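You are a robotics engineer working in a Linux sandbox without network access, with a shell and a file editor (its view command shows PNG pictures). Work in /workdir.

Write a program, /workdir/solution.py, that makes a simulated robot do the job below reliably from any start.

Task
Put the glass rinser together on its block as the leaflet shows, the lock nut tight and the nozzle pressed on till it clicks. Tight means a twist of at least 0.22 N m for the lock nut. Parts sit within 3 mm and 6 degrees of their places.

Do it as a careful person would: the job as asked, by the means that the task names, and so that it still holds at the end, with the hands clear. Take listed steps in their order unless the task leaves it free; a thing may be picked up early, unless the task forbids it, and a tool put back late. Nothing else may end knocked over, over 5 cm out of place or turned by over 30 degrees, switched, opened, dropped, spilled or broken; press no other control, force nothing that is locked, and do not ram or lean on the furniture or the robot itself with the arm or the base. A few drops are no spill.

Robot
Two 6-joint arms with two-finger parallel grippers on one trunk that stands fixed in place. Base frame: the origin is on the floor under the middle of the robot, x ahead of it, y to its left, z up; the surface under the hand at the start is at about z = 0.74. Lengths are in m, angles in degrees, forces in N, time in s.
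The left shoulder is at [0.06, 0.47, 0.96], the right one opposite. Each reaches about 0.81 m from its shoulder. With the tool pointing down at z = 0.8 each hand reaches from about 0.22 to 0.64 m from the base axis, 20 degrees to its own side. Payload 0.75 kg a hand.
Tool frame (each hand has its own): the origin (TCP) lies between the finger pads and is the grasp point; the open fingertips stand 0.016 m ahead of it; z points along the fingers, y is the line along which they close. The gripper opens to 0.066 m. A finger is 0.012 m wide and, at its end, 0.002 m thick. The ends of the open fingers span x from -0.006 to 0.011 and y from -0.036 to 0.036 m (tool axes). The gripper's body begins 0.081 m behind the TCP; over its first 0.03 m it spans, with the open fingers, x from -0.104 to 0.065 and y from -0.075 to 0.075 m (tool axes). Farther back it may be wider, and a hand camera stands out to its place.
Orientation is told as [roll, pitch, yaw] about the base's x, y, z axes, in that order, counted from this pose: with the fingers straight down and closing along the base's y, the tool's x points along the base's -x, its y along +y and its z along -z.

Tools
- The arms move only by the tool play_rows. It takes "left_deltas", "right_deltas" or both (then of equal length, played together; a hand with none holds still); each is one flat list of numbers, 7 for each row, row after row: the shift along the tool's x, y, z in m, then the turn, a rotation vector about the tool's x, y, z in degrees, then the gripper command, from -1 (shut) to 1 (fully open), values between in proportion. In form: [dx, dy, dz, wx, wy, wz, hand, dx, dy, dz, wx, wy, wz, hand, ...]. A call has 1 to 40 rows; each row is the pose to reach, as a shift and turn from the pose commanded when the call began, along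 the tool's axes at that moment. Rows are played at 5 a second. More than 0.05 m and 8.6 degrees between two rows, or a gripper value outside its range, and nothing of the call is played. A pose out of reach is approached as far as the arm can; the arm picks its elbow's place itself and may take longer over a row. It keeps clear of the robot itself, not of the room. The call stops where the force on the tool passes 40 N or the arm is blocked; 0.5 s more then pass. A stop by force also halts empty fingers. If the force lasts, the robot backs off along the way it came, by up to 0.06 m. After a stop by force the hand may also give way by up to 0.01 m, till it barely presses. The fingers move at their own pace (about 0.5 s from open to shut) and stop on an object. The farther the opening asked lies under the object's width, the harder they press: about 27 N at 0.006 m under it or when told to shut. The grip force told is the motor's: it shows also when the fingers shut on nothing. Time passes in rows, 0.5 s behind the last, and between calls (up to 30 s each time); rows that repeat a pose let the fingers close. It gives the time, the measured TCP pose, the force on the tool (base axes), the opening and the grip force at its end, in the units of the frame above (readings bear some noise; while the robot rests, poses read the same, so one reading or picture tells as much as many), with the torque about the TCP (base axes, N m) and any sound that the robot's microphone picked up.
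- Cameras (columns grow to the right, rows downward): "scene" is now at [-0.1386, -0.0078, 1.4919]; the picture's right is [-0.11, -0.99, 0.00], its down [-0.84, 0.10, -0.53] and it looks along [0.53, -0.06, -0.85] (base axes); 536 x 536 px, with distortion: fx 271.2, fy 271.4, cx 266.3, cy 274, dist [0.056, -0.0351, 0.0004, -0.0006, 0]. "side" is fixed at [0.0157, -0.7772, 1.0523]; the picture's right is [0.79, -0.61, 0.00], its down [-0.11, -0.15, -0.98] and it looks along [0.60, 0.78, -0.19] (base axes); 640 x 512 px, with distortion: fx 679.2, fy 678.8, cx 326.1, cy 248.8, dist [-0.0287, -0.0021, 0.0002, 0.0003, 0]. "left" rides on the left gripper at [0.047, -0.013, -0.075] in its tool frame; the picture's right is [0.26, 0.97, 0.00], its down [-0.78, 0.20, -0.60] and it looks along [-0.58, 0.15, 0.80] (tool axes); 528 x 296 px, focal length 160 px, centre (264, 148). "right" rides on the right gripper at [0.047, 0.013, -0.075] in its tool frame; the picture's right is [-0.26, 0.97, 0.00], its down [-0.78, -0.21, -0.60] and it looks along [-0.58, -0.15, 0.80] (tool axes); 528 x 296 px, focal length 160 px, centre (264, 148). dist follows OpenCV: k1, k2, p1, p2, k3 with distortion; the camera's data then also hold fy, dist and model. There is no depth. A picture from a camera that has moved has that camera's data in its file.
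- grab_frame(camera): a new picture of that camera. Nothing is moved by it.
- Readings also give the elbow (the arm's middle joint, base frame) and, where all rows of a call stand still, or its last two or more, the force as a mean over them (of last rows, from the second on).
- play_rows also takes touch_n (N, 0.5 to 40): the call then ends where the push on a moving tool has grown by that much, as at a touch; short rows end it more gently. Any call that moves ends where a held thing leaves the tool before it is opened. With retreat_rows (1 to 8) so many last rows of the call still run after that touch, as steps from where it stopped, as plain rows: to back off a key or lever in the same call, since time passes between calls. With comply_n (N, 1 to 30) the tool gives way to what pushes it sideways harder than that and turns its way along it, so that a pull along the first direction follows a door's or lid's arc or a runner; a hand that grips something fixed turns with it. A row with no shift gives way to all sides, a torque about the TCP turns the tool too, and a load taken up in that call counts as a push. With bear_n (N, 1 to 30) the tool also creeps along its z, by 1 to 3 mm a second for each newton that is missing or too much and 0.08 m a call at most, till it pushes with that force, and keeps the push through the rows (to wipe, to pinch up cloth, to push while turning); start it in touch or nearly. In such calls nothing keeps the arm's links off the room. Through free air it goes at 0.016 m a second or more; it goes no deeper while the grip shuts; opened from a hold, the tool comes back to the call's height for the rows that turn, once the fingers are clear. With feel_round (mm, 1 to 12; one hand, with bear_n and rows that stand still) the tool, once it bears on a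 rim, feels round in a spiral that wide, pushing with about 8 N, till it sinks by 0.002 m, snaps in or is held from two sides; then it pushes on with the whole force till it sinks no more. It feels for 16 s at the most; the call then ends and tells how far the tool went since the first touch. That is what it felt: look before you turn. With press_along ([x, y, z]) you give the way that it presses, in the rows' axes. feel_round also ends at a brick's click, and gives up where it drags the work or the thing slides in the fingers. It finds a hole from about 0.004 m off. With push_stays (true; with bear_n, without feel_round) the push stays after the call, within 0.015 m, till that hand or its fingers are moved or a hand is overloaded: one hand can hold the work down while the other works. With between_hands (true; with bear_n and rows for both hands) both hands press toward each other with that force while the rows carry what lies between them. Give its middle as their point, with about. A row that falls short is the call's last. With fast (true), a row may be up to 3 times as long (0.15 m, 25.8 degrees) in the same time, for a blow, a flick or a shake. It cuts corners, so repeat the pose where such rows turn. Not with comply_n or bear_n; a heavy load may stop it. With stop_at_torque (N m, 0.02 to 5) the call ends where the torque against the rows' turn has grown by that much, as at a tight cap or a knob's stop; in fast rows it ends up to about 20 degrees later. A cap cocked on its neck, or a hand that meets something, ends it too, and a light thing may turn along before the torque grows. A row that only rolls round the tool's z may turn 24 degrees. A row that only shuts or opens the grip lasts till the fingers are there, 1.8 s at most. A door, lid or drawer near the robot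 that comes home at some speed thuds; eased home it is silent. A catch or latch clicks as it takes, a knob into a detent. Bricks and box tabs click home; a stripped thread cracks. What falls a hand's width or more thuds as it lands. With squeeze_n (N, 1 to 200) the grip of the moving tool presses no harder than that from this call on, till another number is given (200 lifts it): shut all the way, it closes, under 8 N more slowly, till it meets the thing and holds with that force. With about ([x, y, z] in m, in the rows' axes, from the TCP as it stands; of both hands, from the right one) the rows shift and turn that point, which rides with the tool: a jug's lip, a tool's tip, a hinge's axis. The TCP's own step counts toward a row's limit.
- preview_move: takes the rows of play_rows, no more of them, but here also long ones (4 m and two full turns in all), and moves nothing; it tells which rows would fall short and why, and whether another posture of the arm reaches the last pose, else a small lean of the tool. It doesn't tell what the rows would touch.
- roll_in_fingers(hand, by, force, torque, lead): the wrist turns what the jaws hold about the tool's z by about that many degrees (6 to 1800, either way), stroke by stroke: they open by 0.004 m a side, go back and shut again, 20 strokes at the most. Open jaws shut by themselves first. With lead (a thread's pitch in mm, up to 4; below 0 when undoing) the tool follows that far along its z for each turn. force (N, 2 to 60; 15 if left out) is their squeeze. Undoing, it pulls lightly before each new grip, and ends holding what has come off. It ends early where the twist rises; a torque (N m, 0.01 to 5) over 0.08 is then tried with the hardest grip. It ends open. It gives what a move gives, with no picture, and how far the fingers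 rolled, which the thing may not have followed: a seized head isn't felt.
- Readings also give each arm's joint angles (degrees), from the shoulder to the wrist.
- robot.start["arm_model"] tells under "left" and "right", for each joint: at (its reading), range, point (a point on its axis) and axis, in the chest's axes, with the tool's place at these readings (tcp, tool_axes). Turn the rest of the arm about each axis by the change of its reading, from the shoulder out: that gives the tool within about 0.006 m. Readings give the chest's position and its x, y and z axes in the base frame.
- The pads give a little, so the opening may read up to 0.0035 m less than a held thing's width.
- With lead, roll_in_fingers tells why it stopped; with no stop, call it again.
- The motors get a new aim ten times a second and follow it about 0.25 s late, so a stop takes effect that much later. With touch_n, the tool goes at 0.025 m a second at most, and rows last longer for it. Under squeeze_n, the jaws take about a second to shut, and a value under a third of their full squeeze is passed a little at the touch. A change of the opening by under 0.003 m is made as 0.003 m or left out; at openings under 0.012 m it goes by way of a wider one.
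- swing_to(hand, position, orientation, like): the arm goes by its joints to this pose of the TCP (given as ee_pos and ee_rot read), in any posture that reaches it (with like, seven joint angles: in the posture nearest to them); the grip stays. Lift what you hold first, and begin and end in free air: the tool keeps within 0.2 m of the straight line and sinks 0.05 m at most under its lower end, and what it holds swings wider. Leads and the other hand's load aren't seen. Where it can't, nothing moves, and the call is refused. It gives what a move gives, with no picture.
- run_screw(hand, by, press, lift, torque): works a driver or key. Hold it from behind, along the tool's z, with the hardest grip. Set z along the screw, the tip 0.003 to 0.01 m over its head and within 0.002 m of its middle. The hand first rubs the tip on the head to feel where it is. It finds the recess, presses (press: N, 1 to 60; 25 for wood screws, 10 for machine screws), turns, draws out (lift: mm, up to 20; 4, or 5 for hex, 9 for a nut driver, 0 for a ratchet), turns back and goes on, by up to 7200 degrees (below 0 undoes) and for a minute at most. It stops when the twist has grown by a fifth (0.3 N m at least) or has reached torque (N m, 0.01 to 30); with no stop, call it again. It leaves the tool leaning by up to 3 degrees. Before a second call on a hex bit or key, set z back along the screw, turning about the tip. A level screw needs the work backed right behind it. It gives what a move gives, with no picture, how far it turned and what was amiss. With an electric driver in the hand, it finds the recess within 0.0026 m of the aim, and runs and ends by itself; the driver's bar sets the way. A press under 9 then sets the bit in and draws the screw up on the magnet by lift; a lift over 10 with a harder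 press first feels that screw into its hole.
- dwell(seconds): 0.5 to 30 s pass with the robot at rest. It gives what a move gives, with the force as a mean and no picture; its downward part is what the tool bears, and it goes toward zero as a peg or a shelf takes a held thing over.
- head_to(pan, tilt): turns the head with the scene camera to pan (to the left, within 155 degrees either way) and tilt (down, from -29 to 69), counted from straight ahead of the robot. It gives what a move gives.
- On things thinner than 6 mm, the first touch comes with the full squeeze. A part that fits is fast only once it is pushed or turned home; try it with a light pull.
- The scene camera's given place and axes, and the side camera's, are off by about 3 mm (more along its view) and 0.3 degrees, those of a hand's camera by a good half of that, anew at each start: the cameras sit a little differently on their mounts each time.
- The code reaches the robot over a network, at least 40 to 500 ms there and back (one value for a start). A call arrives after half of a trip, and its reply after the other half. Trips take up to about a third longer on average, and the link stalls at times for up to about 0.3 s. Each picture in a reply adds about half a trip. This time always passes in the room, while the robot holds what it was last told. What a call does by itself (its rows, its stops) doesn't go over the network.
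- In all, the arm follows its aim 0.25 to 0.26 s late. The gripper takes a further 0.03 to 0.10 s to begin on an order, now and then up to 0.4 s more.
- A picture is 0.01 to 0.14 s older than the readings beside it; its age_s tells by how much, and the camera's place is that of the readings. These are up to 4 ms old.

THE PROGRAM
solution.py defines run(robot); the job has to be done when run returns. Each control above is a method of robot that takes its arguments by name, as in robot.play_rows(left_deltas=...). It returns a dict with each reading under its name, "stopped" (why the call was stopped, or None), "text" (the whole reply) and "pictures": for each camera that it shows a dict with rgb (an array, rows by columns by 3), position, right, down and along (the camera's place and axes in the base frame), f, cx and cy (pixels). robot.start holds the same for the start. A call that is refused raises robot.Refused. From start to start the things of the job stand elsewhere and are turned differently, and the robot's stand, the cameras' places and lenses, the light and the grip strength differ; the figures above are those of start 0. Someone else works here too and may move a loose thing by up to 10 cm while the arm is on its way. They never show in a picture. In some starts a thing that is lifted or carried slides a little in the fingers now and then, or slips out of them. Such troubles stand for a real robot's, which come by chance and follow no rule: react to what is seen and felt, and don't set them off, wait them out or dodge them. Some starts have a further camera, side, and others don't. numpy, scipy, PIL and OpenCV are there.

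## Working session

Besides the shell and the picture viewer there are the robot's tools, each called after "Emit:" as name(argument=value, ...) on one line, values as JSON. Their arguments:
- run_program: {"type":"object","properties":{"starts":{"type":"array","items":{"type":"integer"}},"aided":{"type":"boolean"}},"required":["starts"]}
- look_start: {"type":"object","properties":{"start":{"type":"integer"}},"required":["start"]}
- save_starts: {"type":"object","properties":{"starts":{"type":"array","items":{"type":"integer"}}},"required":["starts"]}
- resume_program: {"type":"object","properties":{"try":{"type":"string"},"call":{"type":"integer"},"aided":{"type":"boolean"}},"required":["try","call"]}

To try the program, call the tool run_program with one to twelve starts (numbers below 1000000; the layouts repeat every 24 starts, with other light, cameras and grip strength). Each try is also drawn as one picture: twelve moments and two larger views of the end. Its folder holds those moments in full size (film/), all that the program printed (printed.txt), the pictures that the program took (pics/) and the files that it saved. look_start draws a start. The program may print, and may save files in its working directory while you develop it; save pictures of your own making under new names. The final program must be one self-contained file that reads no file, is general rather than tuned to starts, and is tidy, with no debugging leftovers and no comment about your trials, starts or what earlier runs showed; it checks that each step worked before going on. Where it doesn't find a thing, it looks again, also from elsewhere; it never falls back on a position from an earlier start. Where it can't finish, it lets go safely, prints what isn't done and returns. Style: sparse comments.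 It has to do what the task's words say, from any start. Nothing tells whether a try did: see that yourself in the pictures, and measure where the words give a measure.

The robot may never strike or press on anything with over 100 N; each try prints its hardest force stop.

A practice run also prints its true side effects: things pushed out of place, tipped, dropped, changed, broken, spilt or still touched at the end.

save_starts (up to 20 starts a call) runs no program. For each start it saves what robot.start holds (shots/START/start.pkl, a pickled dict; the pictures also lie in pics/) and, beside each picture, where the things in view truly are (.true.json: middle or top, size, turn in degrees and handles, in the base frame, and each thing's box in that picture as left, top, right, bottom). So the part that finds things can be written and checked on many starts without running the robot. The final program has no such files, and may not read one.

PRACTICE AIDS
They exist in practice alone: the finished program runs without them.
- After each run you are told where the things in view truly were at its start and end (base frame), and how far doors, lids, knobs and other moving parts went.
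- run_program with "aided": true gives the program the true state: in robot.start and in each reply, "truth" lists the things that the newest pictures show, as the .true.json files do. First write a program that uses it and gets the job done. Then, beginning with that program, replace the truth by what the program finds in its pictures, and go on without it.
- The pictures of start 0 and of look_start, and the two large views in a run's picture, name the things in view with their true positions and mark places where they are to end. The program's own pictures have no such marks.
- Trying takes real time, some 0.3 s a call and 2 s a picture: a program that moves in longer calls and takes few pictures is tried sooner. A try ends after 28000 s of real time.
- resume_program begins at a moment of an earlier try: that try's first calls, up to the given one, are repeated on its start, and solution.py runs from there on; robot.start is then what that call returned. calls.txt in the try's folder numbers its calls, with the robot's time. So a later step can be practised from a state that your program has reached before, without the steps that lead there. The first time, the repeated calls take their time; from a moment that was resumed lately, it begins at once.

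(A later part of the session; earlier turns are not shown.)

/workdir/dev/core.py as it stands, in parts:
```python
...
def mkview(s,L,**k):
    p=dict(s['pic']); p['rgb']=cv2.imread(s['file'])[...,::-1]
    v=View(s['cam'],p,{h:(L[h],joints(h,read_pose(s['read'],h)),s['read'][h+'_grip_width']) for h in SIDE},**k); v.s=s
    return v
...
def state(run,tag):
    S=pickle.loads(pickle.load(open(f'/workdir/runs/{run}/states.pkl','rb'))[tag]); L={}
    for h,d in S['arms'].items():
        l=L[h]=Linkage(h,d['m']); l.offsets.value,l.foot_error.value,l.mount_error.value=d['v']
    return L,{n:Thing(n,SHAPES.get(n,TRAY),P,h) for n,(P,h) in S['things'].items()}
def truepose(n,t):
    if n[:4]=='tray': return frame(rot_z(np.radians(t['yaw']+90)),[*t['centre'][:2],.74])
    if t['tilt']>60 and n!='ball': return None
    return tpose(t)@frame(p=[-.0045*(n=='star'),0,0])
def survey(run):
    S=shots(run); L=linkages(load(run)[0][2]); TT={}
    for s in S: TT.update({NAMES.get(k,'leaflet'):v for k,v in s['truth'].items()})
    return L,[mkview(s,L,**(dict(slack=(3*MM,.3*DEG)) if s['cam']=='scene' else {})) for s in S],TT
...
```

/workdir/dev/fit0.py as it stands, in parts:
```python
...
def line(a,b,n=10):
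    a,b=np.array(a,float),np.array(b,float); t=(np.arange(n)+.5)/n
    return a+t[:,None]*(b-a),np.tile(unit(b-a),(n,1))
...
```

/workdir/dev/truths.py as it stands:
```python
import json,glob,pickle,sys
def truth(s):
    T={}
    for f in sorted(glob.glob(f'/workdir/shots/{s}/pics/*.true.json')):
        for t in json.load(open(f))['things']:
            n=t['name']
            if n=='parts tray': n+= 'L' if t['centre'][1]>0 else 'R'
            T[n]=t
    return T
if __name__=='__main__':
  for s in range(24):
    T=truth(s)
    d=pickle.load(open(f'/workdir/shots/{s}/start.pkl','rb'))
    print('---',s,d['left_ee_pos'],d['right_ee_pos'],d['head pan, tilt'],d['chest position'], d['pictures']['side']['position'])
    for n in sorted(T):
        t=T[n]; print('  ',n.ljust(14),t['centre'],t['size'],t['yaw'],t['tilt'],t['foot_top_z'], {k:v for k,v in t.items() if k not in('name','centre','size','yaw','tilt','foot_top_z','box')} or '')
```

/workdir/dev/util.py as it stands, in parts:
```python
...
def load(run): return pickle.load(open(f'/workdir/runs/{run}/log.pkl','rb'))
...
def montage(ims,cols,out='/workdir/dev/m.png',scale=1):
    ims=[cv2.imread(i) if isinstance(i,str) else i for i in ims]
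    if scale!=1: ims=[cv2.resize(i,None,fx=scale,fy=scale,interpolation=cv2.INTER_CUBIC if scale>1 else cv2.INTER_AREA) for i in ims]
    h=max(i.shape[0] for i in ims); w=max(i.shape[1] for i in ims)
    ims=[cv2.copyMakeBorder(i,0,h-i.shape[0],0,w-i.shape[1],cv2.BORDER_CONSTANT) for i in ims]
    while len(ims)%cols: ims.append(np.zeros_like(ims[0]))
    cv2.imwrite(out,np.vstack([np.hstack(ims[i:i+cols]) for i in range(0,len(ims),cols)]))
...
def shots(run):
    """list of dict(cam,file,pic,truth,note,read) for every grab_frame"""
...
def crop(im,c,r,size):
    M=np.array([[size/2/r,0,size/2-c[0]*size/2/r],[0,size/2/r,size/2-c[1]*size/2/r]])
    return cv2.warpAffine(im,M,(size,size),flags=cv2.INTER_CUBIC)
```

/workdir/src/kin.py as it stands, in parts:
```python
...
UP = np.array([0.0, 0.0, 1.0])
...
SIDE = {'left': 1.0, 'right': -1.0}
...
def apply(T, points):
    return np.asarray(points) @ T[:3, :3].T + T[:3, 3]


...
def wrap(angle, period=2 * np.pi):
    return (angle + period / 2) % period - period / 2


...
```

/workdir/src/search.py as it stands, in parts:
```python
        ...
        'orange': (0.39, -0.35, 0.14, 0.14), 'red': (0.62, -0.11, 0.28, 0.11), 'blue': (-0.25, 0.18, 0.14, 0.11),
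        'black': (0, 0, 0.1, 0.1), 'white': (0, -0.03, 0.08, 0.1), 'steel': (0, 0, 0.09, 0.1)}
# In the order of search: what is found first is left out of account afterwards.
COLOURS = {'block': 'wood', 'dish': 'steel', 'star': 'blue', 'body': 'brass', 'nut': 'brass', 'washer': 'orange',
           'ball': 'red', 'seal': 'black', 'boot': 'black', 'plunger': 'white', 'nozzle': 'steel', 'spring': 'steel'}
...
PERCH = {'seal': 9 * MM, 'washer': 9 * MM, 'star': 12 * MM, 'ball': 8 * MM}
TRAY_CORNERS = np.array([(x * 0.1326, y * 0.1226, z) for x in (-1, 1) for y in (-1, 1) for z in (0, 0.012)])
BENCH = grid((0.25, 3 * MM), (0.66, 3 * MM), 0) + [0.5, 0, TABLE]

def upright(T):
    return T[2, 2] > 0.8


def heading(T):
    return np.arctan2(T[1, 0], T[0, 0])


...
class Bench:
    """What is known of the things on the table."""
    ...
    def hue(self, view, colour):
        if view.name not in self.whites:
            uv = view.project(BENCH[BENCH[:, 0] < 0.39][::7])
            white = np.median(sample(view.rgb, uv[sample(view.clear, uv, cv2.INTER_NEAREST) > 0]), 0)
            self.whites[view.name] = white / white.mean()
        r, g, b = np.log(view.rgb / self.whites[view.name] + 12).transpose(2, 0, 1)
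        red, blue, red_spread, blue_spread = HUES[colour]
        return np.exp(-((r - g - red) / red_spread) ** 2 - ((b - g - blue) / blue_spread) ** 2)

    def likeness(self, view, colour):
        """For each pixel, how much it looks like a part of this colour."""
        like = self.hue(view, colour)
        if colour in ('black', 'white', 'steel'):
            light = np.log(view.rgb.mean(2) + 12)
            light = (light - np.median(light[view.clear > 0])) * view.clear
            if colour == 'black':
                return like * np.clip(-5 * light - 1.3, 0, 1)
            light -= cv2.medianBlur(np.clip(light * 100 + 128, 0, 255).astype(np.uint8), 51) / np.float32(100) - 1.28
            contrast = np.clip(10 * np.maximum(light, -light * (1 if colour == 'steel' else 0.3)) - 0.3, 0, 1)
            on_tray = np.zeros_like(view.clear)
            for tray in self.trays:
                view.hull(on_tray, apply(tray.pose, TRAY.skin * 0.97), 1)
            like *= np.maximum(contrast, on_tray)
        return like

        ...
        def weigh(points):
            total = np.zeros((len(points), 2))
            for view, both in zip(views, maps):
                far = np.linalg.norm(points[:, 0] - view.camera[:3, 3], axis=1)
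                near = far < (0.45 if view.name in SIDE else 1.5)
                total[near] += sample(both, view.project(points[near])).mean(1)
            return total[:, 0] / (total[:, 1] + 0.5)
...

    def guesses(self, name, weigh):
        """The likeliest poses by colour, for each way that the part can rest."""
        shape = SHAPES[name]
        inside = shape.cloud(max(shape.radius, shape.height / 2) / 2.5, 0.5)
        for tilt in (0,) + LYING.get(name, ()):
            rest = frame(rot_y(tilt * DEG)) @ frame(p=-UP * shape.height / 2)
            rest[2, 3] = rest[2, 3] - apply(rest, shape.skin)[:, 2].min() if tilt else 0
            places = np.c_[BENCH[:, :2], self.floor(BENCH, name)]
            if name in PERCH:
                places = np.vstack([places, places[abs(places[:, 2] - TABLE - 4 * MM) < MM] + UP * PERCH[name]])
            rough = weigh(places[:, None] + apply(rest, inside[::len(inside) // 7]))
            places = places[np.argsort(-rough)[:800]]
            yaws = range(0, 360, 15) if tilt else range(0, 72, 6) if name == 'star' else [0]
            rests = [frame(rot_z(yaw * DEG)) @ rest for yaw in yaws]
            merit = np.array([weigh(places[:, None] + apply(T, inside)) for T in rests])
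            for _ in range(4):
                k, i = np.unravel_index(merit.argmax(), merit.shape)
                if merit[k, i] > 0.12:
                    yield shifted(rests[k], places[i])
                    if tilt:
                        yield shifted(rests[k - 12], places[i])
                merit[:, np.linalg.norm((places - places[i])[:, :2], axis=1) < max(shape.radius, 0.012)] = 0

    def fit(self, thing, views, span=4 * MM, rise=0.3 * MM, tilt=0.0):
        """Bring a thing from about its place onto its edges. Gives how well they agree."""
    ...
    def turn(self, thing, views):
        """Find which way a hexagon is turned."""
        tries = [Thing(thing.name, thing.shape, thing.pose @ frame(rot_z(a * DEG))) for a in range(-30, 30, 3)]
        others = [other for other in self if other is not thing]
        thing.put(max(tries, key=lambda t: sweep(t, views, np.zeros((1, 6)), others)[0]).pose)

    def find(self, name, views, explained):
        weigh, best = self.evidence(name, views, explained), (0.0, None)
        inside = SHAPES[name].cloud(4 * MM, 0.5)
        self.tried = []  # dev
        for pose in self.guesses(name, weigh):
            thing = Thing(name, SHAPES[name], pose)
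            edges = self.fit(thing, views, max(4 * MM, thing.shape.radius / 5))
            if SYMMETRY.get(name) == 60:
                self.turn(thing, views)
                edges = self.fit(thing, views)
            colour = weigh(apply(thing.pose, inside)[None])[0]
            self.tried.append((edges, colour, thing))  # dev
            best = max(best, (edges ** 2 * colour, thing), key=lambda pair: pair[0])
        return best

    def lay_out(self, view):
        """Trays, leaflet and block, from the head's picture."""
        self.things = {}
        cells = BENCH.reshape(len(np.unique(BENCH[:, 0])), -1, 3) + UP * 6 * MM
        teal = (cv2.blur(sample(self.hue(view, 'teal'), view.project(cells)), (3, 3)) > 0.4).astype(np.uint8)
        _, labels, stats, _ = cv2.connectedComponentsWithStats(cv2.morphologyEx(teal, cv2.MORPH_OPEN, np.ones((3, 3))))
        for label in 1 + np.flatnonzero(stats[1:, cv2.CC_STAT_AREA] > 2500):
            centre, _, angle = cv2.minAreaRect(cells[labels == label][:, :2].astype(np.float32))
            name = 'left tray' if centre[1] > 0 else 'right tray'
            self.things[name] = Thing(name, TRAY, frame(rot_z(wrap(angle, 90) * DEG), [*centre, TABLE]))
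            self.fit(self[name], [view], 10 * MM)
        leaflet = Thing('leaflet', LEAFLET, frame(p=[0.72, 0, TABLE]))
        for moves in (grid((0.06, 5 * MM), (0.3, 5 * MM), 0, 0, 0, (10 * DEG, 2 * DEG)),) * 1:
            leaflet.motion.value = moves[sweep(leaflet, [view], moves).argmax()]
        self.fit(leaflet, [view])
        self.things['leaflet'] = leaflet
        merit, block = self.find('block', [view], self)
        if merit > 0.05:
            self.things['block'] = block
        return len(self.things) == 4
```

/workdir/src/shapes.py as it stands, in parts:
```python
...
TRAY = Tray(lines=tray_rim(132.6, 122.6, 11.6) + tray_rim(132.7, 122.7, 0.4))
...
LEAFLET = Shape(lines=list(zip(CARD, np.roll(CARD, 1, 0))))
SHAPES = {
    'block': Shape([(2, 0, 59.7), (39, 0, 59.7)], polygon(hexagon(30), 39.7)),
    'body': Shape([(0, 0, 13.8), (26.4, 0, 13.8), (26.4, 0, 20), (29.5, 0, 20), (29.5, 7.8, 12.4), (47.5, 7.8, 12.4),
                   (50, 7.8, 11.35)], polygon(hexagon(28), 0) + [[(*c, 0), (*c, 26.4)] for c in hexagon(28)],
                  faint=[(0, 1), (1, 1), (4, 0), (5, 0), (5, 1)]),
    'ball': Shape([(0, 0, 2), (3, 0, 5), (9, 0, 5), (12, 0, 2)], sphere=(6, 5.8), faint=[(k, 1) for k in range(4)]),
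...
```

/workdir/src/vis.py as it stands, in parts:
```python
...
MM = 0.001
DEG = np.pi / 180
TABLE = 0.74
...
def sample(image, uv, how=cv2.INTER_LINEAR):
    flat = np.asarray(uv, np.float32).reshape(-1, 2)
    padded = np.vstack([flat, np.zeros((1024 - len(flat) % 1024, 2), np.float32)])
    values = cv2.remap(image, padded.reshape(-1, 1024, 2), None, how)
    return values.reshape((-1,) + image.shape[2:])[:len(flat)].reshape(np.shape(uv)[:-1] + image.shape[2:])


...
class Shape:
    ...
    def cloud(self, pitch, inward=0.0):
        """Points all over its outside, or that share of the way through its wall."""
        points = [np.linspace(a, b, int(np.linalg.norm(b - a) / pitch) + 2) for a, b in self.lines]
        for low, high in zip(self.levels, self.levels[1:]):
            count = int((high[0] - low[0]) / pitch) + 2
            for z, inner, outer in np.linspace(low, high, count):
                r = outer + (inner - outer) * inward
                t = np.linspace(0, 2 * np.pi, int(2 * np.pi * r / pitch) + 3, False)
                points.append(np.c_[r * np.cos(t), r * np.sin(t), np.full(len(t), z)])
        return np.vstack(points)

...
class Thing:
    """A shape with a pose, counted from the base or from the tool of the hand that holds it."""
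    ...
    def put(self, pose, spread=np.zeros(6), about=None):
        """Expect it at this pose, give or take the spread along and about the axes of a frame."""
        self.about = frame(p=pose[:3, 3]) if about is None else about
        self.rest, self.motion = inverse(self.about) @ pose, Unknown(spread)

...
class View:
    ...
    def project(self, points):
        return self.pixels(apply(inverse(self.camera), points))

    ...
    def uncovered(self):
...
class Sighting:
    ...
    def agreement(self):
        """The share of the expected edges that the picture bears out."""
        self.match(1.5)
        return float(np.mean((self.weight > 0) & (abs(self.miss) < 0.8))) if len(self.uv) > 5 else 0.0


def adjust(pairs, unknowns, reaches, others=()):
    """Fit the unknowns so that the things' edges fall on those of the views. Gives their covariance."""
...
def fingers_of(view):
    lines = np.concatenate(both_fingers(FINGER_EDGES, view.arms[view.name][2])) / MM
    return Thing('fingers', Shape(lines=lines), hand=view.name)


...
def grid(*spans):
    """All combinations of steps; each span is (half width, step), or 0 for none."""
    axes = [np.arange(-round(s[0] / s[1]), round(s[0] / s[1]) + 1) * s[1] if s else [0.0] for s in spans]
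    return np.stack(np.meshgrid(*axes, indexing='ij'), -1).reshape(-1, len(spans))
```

```bash
cd /workdir/src; python3 - <<'E'
s=open('vis.py').read()
s=s.replace('''        """Points all over its outside, or that share of the way through its wall."""''','''        """Points all over its outside, or that deep in its wall."""''')
s=s.replace("r = outer + (inner - outer) * inward","r = max(outer - inward, (inner + outer) / 2)")
open('vis.py','w').write(s)
s=open('search.py').read()
s=s.replace("/ 2.5, 0.5)","/ 2.5, 3 * MM)").replace("cloud(4 * MM, 0.5)","cloud(4 * MM, 3 * MM)")
s=s.replace("            self.fit(self[name], [view], 10 * MM)\n","")
s=s.replace('''        for moves in (grid((0.06, 5 * MM), (0.3, 5 * MM), 0, 0, 0, (10 * DEG, 2 * DEG)),) * 1:
            leaflet''','''        moves = grid((0.06, 5 * MM), (0.3, 5 * MM), 0, 0, 0, (10 * DEG, 2 * DEG))
        leaflet''')
s+='''
    def calibrate(self, views):
        """Fit the arms' linkages to their pictures of the trays and the block. Gives how well each arm's agree."""
        marks, mine = self.trays + [self['block']], {hand: [v for v in views if v.name == hand] for hand in SIDE}
        unknowns = []
        for mark in marks:
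            mark.put(mark.pose, [8 * MM, 8 * MM, 0, 0, 0, DEG * (mark.shape is TRAY)])
        for hand in SIDE:
            linkage = mine[hand][0].arms[hand][0]
            adjust([(v, fingers_of(v)) for v in mine[hand]], [linkage.mount_error], (14, 10, 7, 5, 3, 2, 1.2))
            for view in mine[hand]:
                view.clear = view.uncovered()
            unknowns += [linkage.offsets, linkage.foot_error]
        adjust([(v, mark) for v in views for mark in marks], unknowns + [mark.motion for mark in marks],
               (24, 24, 16, 16, 12, 8, 6, 4, 3, 2), marks)
        self.turn(self['block'], views)
        self['block'].put(self['block'].pose, [8 * MM, 8 * MM, 0, 0, 0, 5 * DEG])
        adjust([(v, mark) for v in views for mark in marks], unknowns + [mark.motion for mark in marks], (2, 1.5, 1.2), marks)
        return [np.mean([agreement(mark, mine[hand], marks) for mark in marks]) for hand in SIDE]
'''
open('search.py','w').write(s)
E
cd ../dev; cat > d5.py <<'E'
from core import *
import time
np.set_printoptions(legacy='1.25')
for s in range(int(sys.argv[1]),int(sys.argv[2])):
    L,V,TT=survey(f'024_start{s}'); B=Bench(); t0=time.time(); ok=B.lay_out(V[0])
    def errs():
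        out=[]
        for n,k in (('left tray','trayL'),('right tray','trayR'),('block','block')):
            P=truepose(k,TT[k]); out.append(np.r_[(B[n].pose-P)[:2,3]*1e3,wrap(heading(B[n].pose)-heading(P),np.pi/3)/DEG].round(1))
        return out
    print(s,ok,*errs(),[(round(e,2),round(c,2)) for e,c,_ in B.tried][:1])
    H=[V[i] for i in (1,2,4,6,7,8,9,10,11,12,13,14)]; g=B.calibrate(H); C=pickle.load(open(f'../runs/024_start{s}/cal.pkl','rb'))
    print('    ',np.round(g,2),*errs(),*[np.degrees(L[h].offsets.value-C[h][0]).round(2) for h in L],round(time.time()-t0,1))
    pickle.dump(({h:[l.offsets.value,l.foot_error.value,l.mount_error.value] for h,l in L.items()},{t.name:t.pose for t in B}),open(f'../runs/024_start{s}/cal2.pkl','wb'))
E
export OMP_NUM_THREADS=1 OPENBLAS_NUM_THREADS=1; python3 d5.py 48 54 > o1.txt & python3 d5.py 54 60 > o2.txt; wait; cat o1.txt o2.txt
```

```text
48 True [ 1. -2.  0.] [-2.4 -4.5 -0.5] [-3.2 -3.4 16. ] [(0.86, 0.49)]
     [0.84 0.82] [-0.5 -3.9 -0.4] [-1.9 -4.2 -0.3] [-1.5 -4.1  1.2] [-0.13  0.08  0.06 -0.03 -0.15  0.17] [-0.04 -0.19  0.22 -0.04 -0.12  0.07] 2.8
49 True [ 5.5 -1.5  0. ] [ 6.3 -2.   0.3] [  4.2  -1.5 -15.8] [(0.87, 0.5)]
     [0.88 0.88] [-1.5  1.5  0. ] [-0.5  1.2  0.6] [-1.3  1.6  0.5] [ 0.07  0.08 -0.04  0.02  0.01  0.01] [ 0.19 -0.05 -0.08 -0.01  0.07 -0.02] 2.8
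50 True [8.5 5.5 0. ] [ 7.6  2.7 -0.2] [5.6 3.3 6.4] [(0.38, 0.48)]
     [0.79 0.86] [ 1.8  1.8 -0.2] [ 0.   2.2 -0.1] [ 1.2  1.5 -1. ] [-0.06  0.24 -0.29 -0.01  0.17  0.17] [ 0.16  0.21 -0.34 -0.07  0.13  0.04] 3.0
51 True [1.  4.5 0. ] [ 2.4 -0.4 -0.6] [-0.8  1.6 13.6] [(0.88, 0.37)]
     [0.88 0.88] [-4.   3.5  0.3] [-0.8  3.7  0.1] [-2.4  3.2  2.7] [ 0.4   0.13 -0.1   0.04  0.04 -0.02] [ 0.6   0.34 -0.21 -0.07 -0.08  0.12] 2.8
52 True [2.5 4.  0. ] [1.  0.5 0. ] [ -0.1   1.4 -11.6] [(0.88, 0.48)]
     [0.84 0.79] [ 1.4 -2.4 -0.2] [-0.8 -2.6 -0.2] [ 0.7 -2.9 -0.1] [-0.17  0.1  -0.08 -0.02 -0.01  0.11] [ 0.07  0.19 -0.67  0.01  0.73 -0.03] 2.8
53 True [2.5 1.5 0. ] [ 1.4 -0.1 -0.6] [  0.2   0.7 -10.6] [(0.86, 0.51)]
     [0.82 0.83] [-0.9  1.  -0.1] [-2.1  1.6 -0.2] [-1.3  1.4  0.9] [-0.03  0.21 -0.12 -0.05  0.1   0.11] [ 0.11  0.17 -0.01 -0.07 -0.21 -0.05] 3.3
54 True [2.5 5.5 0. ] [2.5 2.  0. ] [-0.7  2.4 -4.1] [(0.84, 0.49)]
     [0.84 0.81] [ 1.3  2.7 -0.1] [2.1 2.3 0. ] [1.  2.3 0.5] [ 0.01 -0.23  0.08 -0.07 -0.08  0.13] [ 0.09 -0.17 -0.11  0.02  0.2   0.  ] 3.0
55 True [ 7. -2.  0.] [ 4.9 -7.4  0.1] [ 3.3 -4.7 17. ] [(0.83, 0.51)]
     [0.88 0.91] [ 2.  -1.3 -0.1] [ 1.7 -1.8  0.5] [ 1.8 -1.3 -0.7] [-0.02 -0.01  0.07 -0.01 -0.09  0.07] [-0.09  0.07 -0.1   0.04  0.12 -0.05] 2.6
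56 True [-0.5  4.5  0. ] [-1.5  1.6  0.2] [-2.8  2.2 14.8] [(0.87, 0.5)]
     [0.85 0.89] [ 1.5  1.  -0. ] [2.2 1.1 0.1] [1.4 1.1 0.5] [ 0.1   0.21 -0.23  0.02  0.11  0.07] [ 0.14  0.07  0.1  -0.02 -0.19 -0.  ] 2.8
57 True [8.5 1.5 0. ] [ 8.5 -2.   0. ] [ 6.9 -1.5 -0. ] [(0.88, 0.49)]
     [0.81 0.89] [ 0.6 -0.3 -0.2] [ 0.8 -0.4  0.2] [ 0.2 -0.2 -1.3] [-0.01  0.36 -0.    0.   -0.16  0.06] [ 0.03  0.02 -0.1  -0.02  0.05 -0.  ] 2.9
58 True [8.5 1.  0. ] [ 7. -1.  0.] [ 5.2  0.4 -8.1] [(0.5, 0.54)]
     [0.85 0.86] [0.6 0.6 0. ] [2.1 0.5 0.3] [ 0.9  0.4 -0.9] [ 0.27 -0.08 -0.28 -0.07  0.28  0.23] [ 0.2  -0.03  0.05  0.01 -0.07 -0.06] 3.0
59 True [1. 5. 0.] [0.8 2.4 0.1] [0.3 2.5 4.8] [(0.9, 0.48)]
     [0.88 0.82] [1.8 2.5 0. ] [2.6 2.3 0. ] [1.7 2.5 1.5] [ 0.07  0.01 -0.04  0.01  0.04  0.09] [ 0.06 -0.1  -0.02  0.09  0.17 -0.04] 3.1
```

```bash
cd /workdir/dev; cat >> core.py <<'E'
np.set_printoptions(legacy='1.25')
def calibrated(run):
    L,V,TT=survey(run); C,P=pickle.load(open(f'/workdir/runs/{run}/cal2.pkl','rb')); B=Bench()
    for h,l in L.items(): l.offsets.value,l.foot_error.value,l.mount_error.value=C[h]
    for v in V: v.clear=v.uncovered()
    for n,p in P.items(): B.things[n]=Thing(n,SHAPES.get(n,LEAFLET if n=='leaflet' else TRAY),p)
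    return L,V,TT,B
E
cat > d6.py <<'E'
from core import *
import time
for s in range(int(sys.argv[1]),int(sys.argv[2])):
    L,V,TT,B=calibrated(f'024_start{s}'); H=[V[i] for i in (1,2,4,6,7,8,9,10,11,12,13,14)]; t0=time.time(); B.hue(V[9],'red'); B.hue(V[14],'red'); o=[]
    for n in list(COLOURS)[1:]:
        m,t=B.find(n,H,B); c=np.array(TT[n]['centre']); good=lambda t:np.linalg.norm(t.middle-c)<(.012 if n=='star' else .007) and (upright(t.pose)==(TT[n]['tilt']<30) or n=='ball')
        g=max([(e*e*k,e,k) for e,k,x in B.tried if good(x)]+[(0,0,0)]); b=max([(e*e*k,e,k) for e,k,x in B.tried if not good(x)]+[(0,0,0)])
        o.append('%s%s %02d,%02d/%02d,%02d'%(n[:4],'' if g>b else '!!',g[1]*100,g[2]*100,b[1]*100,b[2]*100))
        if t: B.things[n]=t
    print(s,*o,round(time.time()-t0))
E
export OMP_NUM_THREADS=1 OPENBLAS_NUM_THREADS=1; python3 d6.py 48 54 > o1.txt & python3 d6.py 54 60 > o2.txt; wait; cat o1.txt o2.txt
```

```text
48 dish 64,56/31,30 star 72,35/23,11 body 78,54/36,40 nut 89,49/21,25 wash 83,64/42,28 ball 92,70/00,00 seal 79,70/40,31 boot 86,70/40,63 plun 77,68/34,46 nozz!! 00,00/43,77 spri!! 00,00/32,74 33
49 dish 66,56/21,33 star 77,30/22,13 body 79,38/33,30 nut 86,58/23,27 wash 79,62/34,29 ball 97,64/35,38 seal 78,77/30,22 boot 87,77/52,73 plun 80,81/42,48 nozz!! 00,00/44,73 spri!! 00,00/37,75 31
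50 dish 68,58/14,31 star!! 00,00/31,17 body 68,57/36,48 nut 79,71/24,25 wash 79,69/34,25 ball 92,73/00,00 seal 67,68/33,17 boot 59,62/38,60 plun 63,42/32,37 nozz!! 00,00/41,77 spri!! 00,00/28,75 32
51 dish 75,57/19,31 star 74,25/28,16 body 73,47/43,40 nut 82,62/23,24 wash 81,69/39,10 ball 98,62/36,18 seal 85,70/36,21 boot 88,80/47,75 plun 76,57/38,49 nozz!! 00,00/51,77 spri!! 00,00/40,74 32
52 dish 75,53/18,33 star 73,27/23,14 body 77,47/33,39 nut 89,56/24,26 wash 86,72/33,23 ball 86,70/36,15 seal 76,72/21,26 boot 77,78/36,72 plun 75,75/41,45 nozz!! 00,00/38,72 spri 58,64/30,74 31
53 dish 63,58/22,38 star!! 00,00/32,17 body 78,42/39,33 nut 85,66/27,26 wash 89,67/37,26 ball 82,63/00,00 seal 74,78/28,32 boot 81,74/37,71 plun 60,47/36,55 nozz!! 00,00/49,71 spri!! 00,00/35,72 31
54 dish 76,57/19,37 star 81,30/26,13 body 77,38/38,27 nut 89,52/22,25 wash 89,64/45,26 ball 95,65/35,30 seal 85,71/42,24 boot 82,80/42,77 plun 71,55/37,51 nozz!! 00,00/49,70 spri!! 00,00/32,79 31
55 dish 75,48/25,33 star 71,28/24,14 body 79,50/34,38 nut 91,51/19,26 wash 87,71/42,28 ball 87,55/58,43 seal 82,77/29,18 boot 86,72/44,67 plun 77,71/37,54 nozz!! 00,00/57,71 spri!! 00,00/29,76 31
56 dish 68,53/19,27 star 68,31/20,11 body 67,52/40,34 nut 87,61/23,24 wash 90,67/36,26 ball 88,67/24,26 seal 77,74/38,22 boot 85,70/49,69 plun 71,85/37,50 nozz!! 00,00/41,75 spri!! 00,00/32,74 32
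57 dish 67,59/25,38 star!! 00,00/27,20 body 81,48/34,41 nut 83,68/22,27 wash 87,67/22,13 ball 95,68/00,00 seal 74,76/24,16 boot 81,80/39,66 plun 75,75/39,49 nozz!! 00,00/43,69 spri!! 00,00/40,75 31
58 dish 74,50/25,34 star!! 00,00/33,20 body 80,47/33,37 nut 92,53/31,25 wash 86,68/39,27 ball 83,67/36,16 seal 83,71/24,18 boot 89,61/47,55 plun 67,59/30,43 nozz!! 00,00/37,74 spri!! 00,00/38,64 31
59 dish 63,58/17,29 star 72,19/19,08 body 63,51/39,43 nut 82,67/23,22 wash 80,68/24,15 ball 67,22/00,00 seal 78,71/27,16 boot 84,80/39,66 plun 73,75/35,34 nozz!! 00,00/41,76 spri!! 00,00/38,79 33
```

```bash
cd /workdir/dev; cat > d7.py <<'E'
from core import *
ims=[]
for s,i in ((48,4),(49,2),(55,6),(53,12)):
    L,V,TT,B=calibrated(f'024_start{s}'); B.hue(V[9],'red'); B.hue(V[14],'red'); v=V[i]
    ims+=[v.rgb[...,::-1].astype(np.uint8)]+[np.dstack([(B.likeness(v,c)*255*v.clear).astype(np.uint8)]*3)+np.uint8([60,0,0])*(1-v.clear)[...,None] for c in('steel','white')]
montage(ims,3)
E
python3 d7.py
```

```text
(no output)
```

View /workdir/dev/m.png

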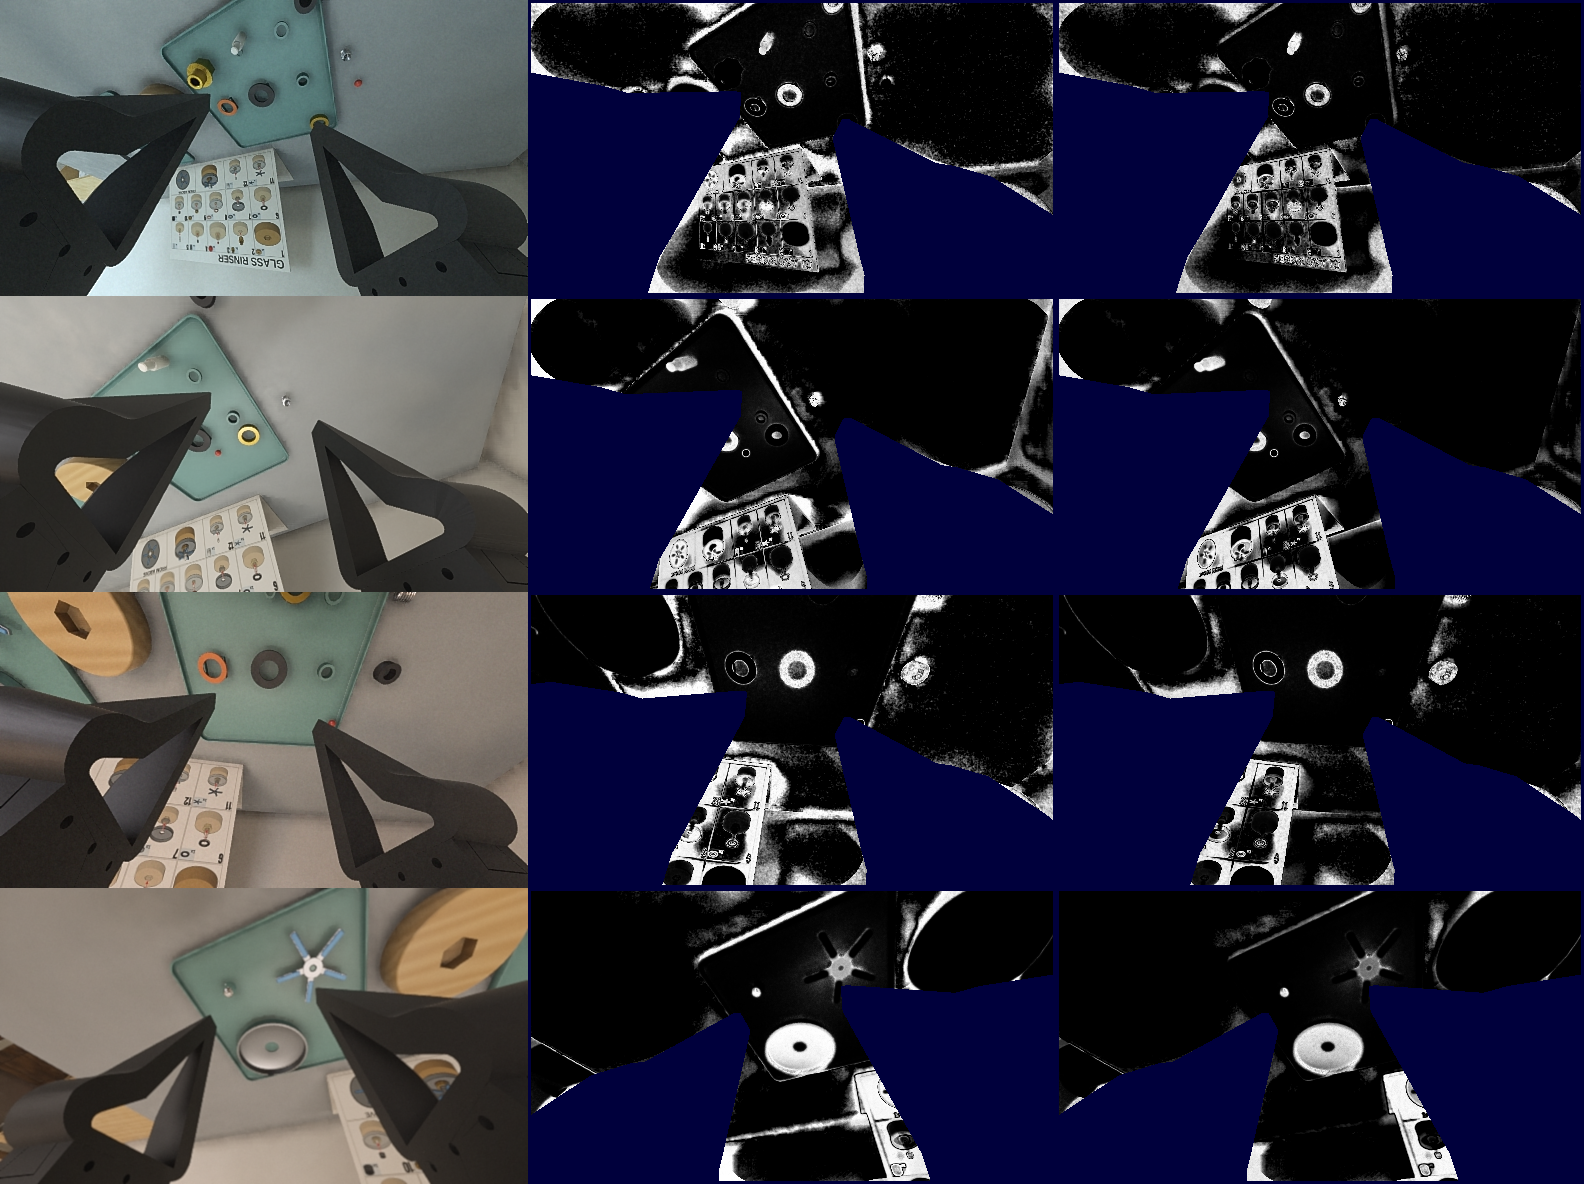

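```bash
cd /workdir/src; python3 - <<'E'
s=open('search.py').read()
s=s.replace("'dish': 'steel'","'dish': 'white'").replace("'steel': (0, 0, 0.09, 0.1)","'steel': (-0.02, -0.01, 0.11, 0.1)")
s=s.replace('''            light -= cv2''','''            if colour == 'steel':
                return like * np.clip(np.sqrt(abs(cv2.cornerMinEigenVal(light, 7))) * 12 - 0.2, 0, 1)
            light -= cv2''').replace("-light * (1 if colour == 'steel' else 0.3)","-0.3 * light")
s=s.replace('''            if name in PERCH:
                places = np.vstack([places, places[abs(places[:, 2] - TABLE - 4 * MM) < MM] + UP * PERCH[name]])
            rough = weigh(places[:, None] + apply(rest, inside[::len(inside) // 7]))
            places = places[np.argsort(-rough)[:800]]
''','''            rough = weigh(places[:, None] + apply(rest, UP * shape.height / 2)).reshape(CELLS)
            places = places[np.argsort(-cv2.blur(rough, [2 * int(shape.radius / CELL) + 1] * 2), None)[:600]]
            if name in PERCH:
                places = np.vstack([places, places[abs(places[:, 2] - TABLE - 4 * MM) < MM] + UP * PERCH[name]])
''')
s=s.replace("BENCH = grid((0.25, 3 * MM), (0.66, 3 * MM), 0) + [0.5, 0, TABLE]","CELL, CELLS = 3 * MM, (167, 441)\nBENCH = grid(*[(n // 2 * CELL, CELL) for n in CELLS], 0) + [0.5, 0, TABLE]")
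s=s.replace("BENCH.reshape(len(np.unique(BENCH[:, 0])), -1, 3)","BENCH.reshape(*CELLS, 3)")
open('search.py','w').write(s)
E
cd ../dev; export OMP_NUM_THREADS=1 OPENBLAS_NUM_THREADS=1; python3 d6.py 48 54 > o1.txt & python3 d6.py 54 60 > o2.txt; wait; cat o1.txt o2.txt | awk '{print $1,$2,$3,$4,$5,$12,$13,$18,$19,$20,$21,$22,$23,$24}'; grep -c '!!' o1.txt o2.txt
```

```text
48 dish 64,43/00,00 star 72,35/16,04 ball 92,70/00,00 plun 77,68/34,46 nozz!! 00,00/54,56 spri 67,43/53,43 26
49 dish 66,45/00,00 star 77,30/25,13 ball 97,64/00,00 plun 80,81/42,48 nozz!! 00,00/50,73 spri!! 00,00/59,33 25
50 dish 68,47/00,00 star!! 00,00/25,16 ball 92,73/00,00 plun 63,42/27,49 nozz 61,39/40,53 spri 49,66/50,56 25
51 dish 75,51/00,00 star 74,25/26,11 ball 98,62/00,00 plun 76,57/38,49 nozz!! 00,00/54,58 spri!! 00,00/59,36 24
52 dish 75,45/00,00 star 74,27/14,04 ball 86,70/00,00 plun 75,75/41,45 nozz!! 70,32/52,64 spri!! 00,00/66,35 23
53 dish 63,48/00,00 star 71,33/21,14 ball 82,63/00,00 plun 60,47/35,56 nozz!! 00,00/52,71 spri!! 00,00/60,37 25
54 dish 76,49/00,00 star 81,30/27,17 ball 95,65/35,30 plun 71,55/35,49 nozz!! 68,28/58,46 spri!! 00,00/69,40 26
55 dish 75,37/00,00 star 71,28/20,14 ball 87,55/45,26 plun 77,71/37,54 nozz!! 00,00/59,71 spri!! 00,00/63,36 24
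56 dish 68,42/00,00 star 69,31/13,03 ball 88,67/24,26 plun 71,85/37,50 nozz!! 61,40/53,61 spri!! 00,00/61,26 24
57 dish 67,50/00,00 star 70,32/24,17 ball 95,68/00,00 plun 75,75/39,49 nozz!! 61,30/46,61 spri!! 00,00/56,41 23
58 dish 74,39/00,00 star 74,27/27,14 ball 83,67/36,16 plun 67,59/36,40 nozz 68,34/50,37 spri 64,67/51,48 24
59 dish 63,51/00,00 star!! 00,00/25,11 ball 67,22/00,00 plun 73,75/35,34 nozz!! 00,00/57,56 spri!! 00,00/52,34 26
o1.txt:6
o2.txt:5
```

```bash
cd /workdir/src; python3 - <<'E'
s=open('search.py').read()
s=s.replace("return np.exp(-((r - g - red) / red_spread) ** 2 - ((b - g - blue) / blue_spread) ** 2)","return np.maximum(1 - 0.5 * ((r - g - red) / red_spread) ** 2 - 0.5 * ((b - g - blue) / blue_spread) ** 2, 0)")
s=s.replace("def guesses(self, name, weigh):","def guesses(self, name, weigh, where):")
s=s.replace("rough = weigh(places[:, None] + apply(rest, UP * shape.height / 2)).reshape(CELLS)","rough = np.zeros(CELLS)\n            rough.flat[where] = weigh(places[where, None] + apply(rest, UP * shape.height / 2))")
s=s.replace("def find(self, name, views, explained):","def find(self, name, views, explained, where):").replace("self.guesses(name, weigh)","self.guesses(name, weigh, where)")
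s=s.replace("self.find('block', [view], self)","self.find('block', [view], self, BENCH[:, 0] < 0.72)")
open('search.py','w').write(s)
E
cd ../dev; sed -i "s/m,t=B.find(n,H,B);/h='right' if n in('dish','star','nozzle') else 'left'; m,t=B.find(n,[v for v in H if v.name==h],B,SIDE[h]*(BENCH[:,1]-B['block'].pose[1,3])>-.07);/" d6.py;  export OMP_NUM_THREADS=1 OPENBLAS_NUM_THREADS=1; python3 d6.py 48 54 > o1.txt & python3 d6.py 54 60 > o2.txt; wait; cat o1.txt o2.txt | awk '{print $1,$2,$3,$4,$5,$12,$13,$18,$19,$20,$21,$22,$23,$24}'; grep -c '!!' o1.txt o2.txt; python3 -m cProfile -s tottime d6.py 48 49 | head -22 | cut -c1-150
```

```text
48 dish 65,52/00,00 star 56,30/12,13 ball 97,77/00,00 plun 77,73/47,45 nozz 43,37/48,25 spri 70,77/56,70 17
49 dish 67,54/00,00 star!! 00,00/45,27 ball 98,75/44,50 plun 80,84/51,49 nozz 61,41/44,24 spri 68,82/63,77 15
50 dish 73,54/00,00 star!! 00,00/52,24 ball 96,79/00,00 plun 61,38/24,45 nozz 65,42/44,32 spri 48,73/45,61 15
51 dish 78,56/00,00 star!! 00,00/55,21 ball 97,70/33,21 plun 78,65/28,66 nozz 78,24/29,38 spri 74,61/63,57 16
52 dish 79,50/00,00 star 69,28/14,01 ball 86,76/36,16 plun 77,79/38,47 nozz 70,34/46,23 spri 58,77/45,63 15
53 dish 64,57/00,00 star!! 00,00/54,25 ball 82,68/00,00 plun 62,49/37,48 nozz 53,39/47,40 spri!! 54,75/55,81 16
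54 dish 77,56/00,00 star 79,30/21,17 ball 97,71/37,40 plun 71,59/28,43 nozz 68,31/51,32 spri 79,66/65,57 16
55 dish 81,43/00,00 star!! 00,00/57,26 ball 88,62/69,47 plun 77,76/37,58 nozz 63,34/46,23 spri!! 52,77/56,76 15
56 dish 70,49/00,00 star!! 00,00/49,28 ball 86,75/00,00 plun 72,86/41,49 nozz 64,43/35,35 spri 73,72/63,67 14
57 dish 74,57/00,00 star!! 00,00/45,28 ball 95,73/00,00 plun 81,77/43,62 nozz 54,39/45,35 spri 69,69/55,65 15
58 dish 80,47/00,00 star 71,27/21,12 ball 83,74/36,17 plun 66,62/24,29 nozz 68,36/47,25 spri 66,74/48,52 15
59 dish 64,59/00,00 star!! 00,00/46,20 ball 74,24/00,00 plun 74,80/43,38 nozz 52,26/48,30 spri 72,69/61,64 16
o1.txt:4
o2.txt:4
48 dish 65,52/00,00 star 56,30/12,13 body 81,57/39,43 nut 94,54/20,31 wash 81,72/31,14 ball 97,77/00,00 seal 83,77/40,32 boot 86,74/40,67 plun 77,73/4
         16089493 function calls (15574437 primitive calls) in 22.095 seconds

   Ordered by: internal time

   ncalls  tottime  percall  cumtime  percall filename:lineno(function)
   292758    1.468    0.000    1.468    0.000 {method 'reduce' of 'numpy.ufunc' objects}
    16028    1.445    0.000    1.769    0.000 vis.py:218(pixels)
    20769    1.346    0.000    2.590    0.000 vis.py:106(hides)
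    71691    1.253    0.000    1.263    0.000 kin.py:40(apply)
    64366    1.007    0.000    2.979    0.000 numeric.py:1556(cross)
     4610    0.871    0.000    5.055    0.001 vis.py:82(edges)
    13674    0.778    0.000    0.778    0.000 {remap}
   114745    0.719    0.000    0.719    0.000 {Rodrigues}
   386201    0.688    0.000    1.088    0.000 numeric.py:1420(normalize_axis_tuple)
   177755    0.594    0.000    1.294    0.000 _linalg.py:2623(norm)
   204860    0.549    0.000    0.549    0.000 _methods.py:98(_clip)
   545584    0.514    0.000    0.514    0.000 {built-in method numpy.array}
   193098    0.487    0.000    1.783    0.000 numeric.py:1482(moveaxis)
   250264    0.486    0.000    0.681    0.000 _twodim_base_impl.py:176(eye)
    32776    0.465    0.000    1.327    0.000 kin.py:60(chain)
      234    0.362    0.002    3.933    0.017 search.py:96(weigh)
```

```bash
cd /workdir/dev; cat > d8.py <<'E'
from core import *
S=shots('012_start1'); L,T=state('012_start1','screw'); ims=[]
G=np.stack(np.meshgrid(np.arange(.06,-.12,-.0004),np.arange(.13,-.13,-.0004),[.013],indexing='ij'),-1)[:,:,0]
c=[s for s in S if s['cam']=='left' and s['note'].get('tag')=='nut']
for s in c[2:4]:
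    v=mkview(s,L); ims.append(sample(v.rgb,v.project(apply(T['trayL'].pose,G)),cv2.INTER_CUBIC).clip(0,255).astype(np.uint8)[...,::-1].copy())
    for y in range(-120,121,20): cv2.line(ims[-1],(int((130-y)/.4),0),(int((130-y)/.4),8),(0,0,255))
montage(ims,2); ims=[]
for run in ('012_start1','012_start2','012_start3'):
  S=shots(run); L,T=state(run,'screw')
  for tag in ('ball','spring','plunger','seal'):
    c=[s for s in S if s['cam']=='left' and s['note'].get('tag')==tag]
    for s in c[:2]:
        v=mkview(s,L); ims.append(crop(cv2.imread(s['file']),v.project(apply(T['body'].pose,UP*.045)),40,200))
montage(ims,8,out='m1.png')
E
python3 d8.py
```

```text
(no output)
```

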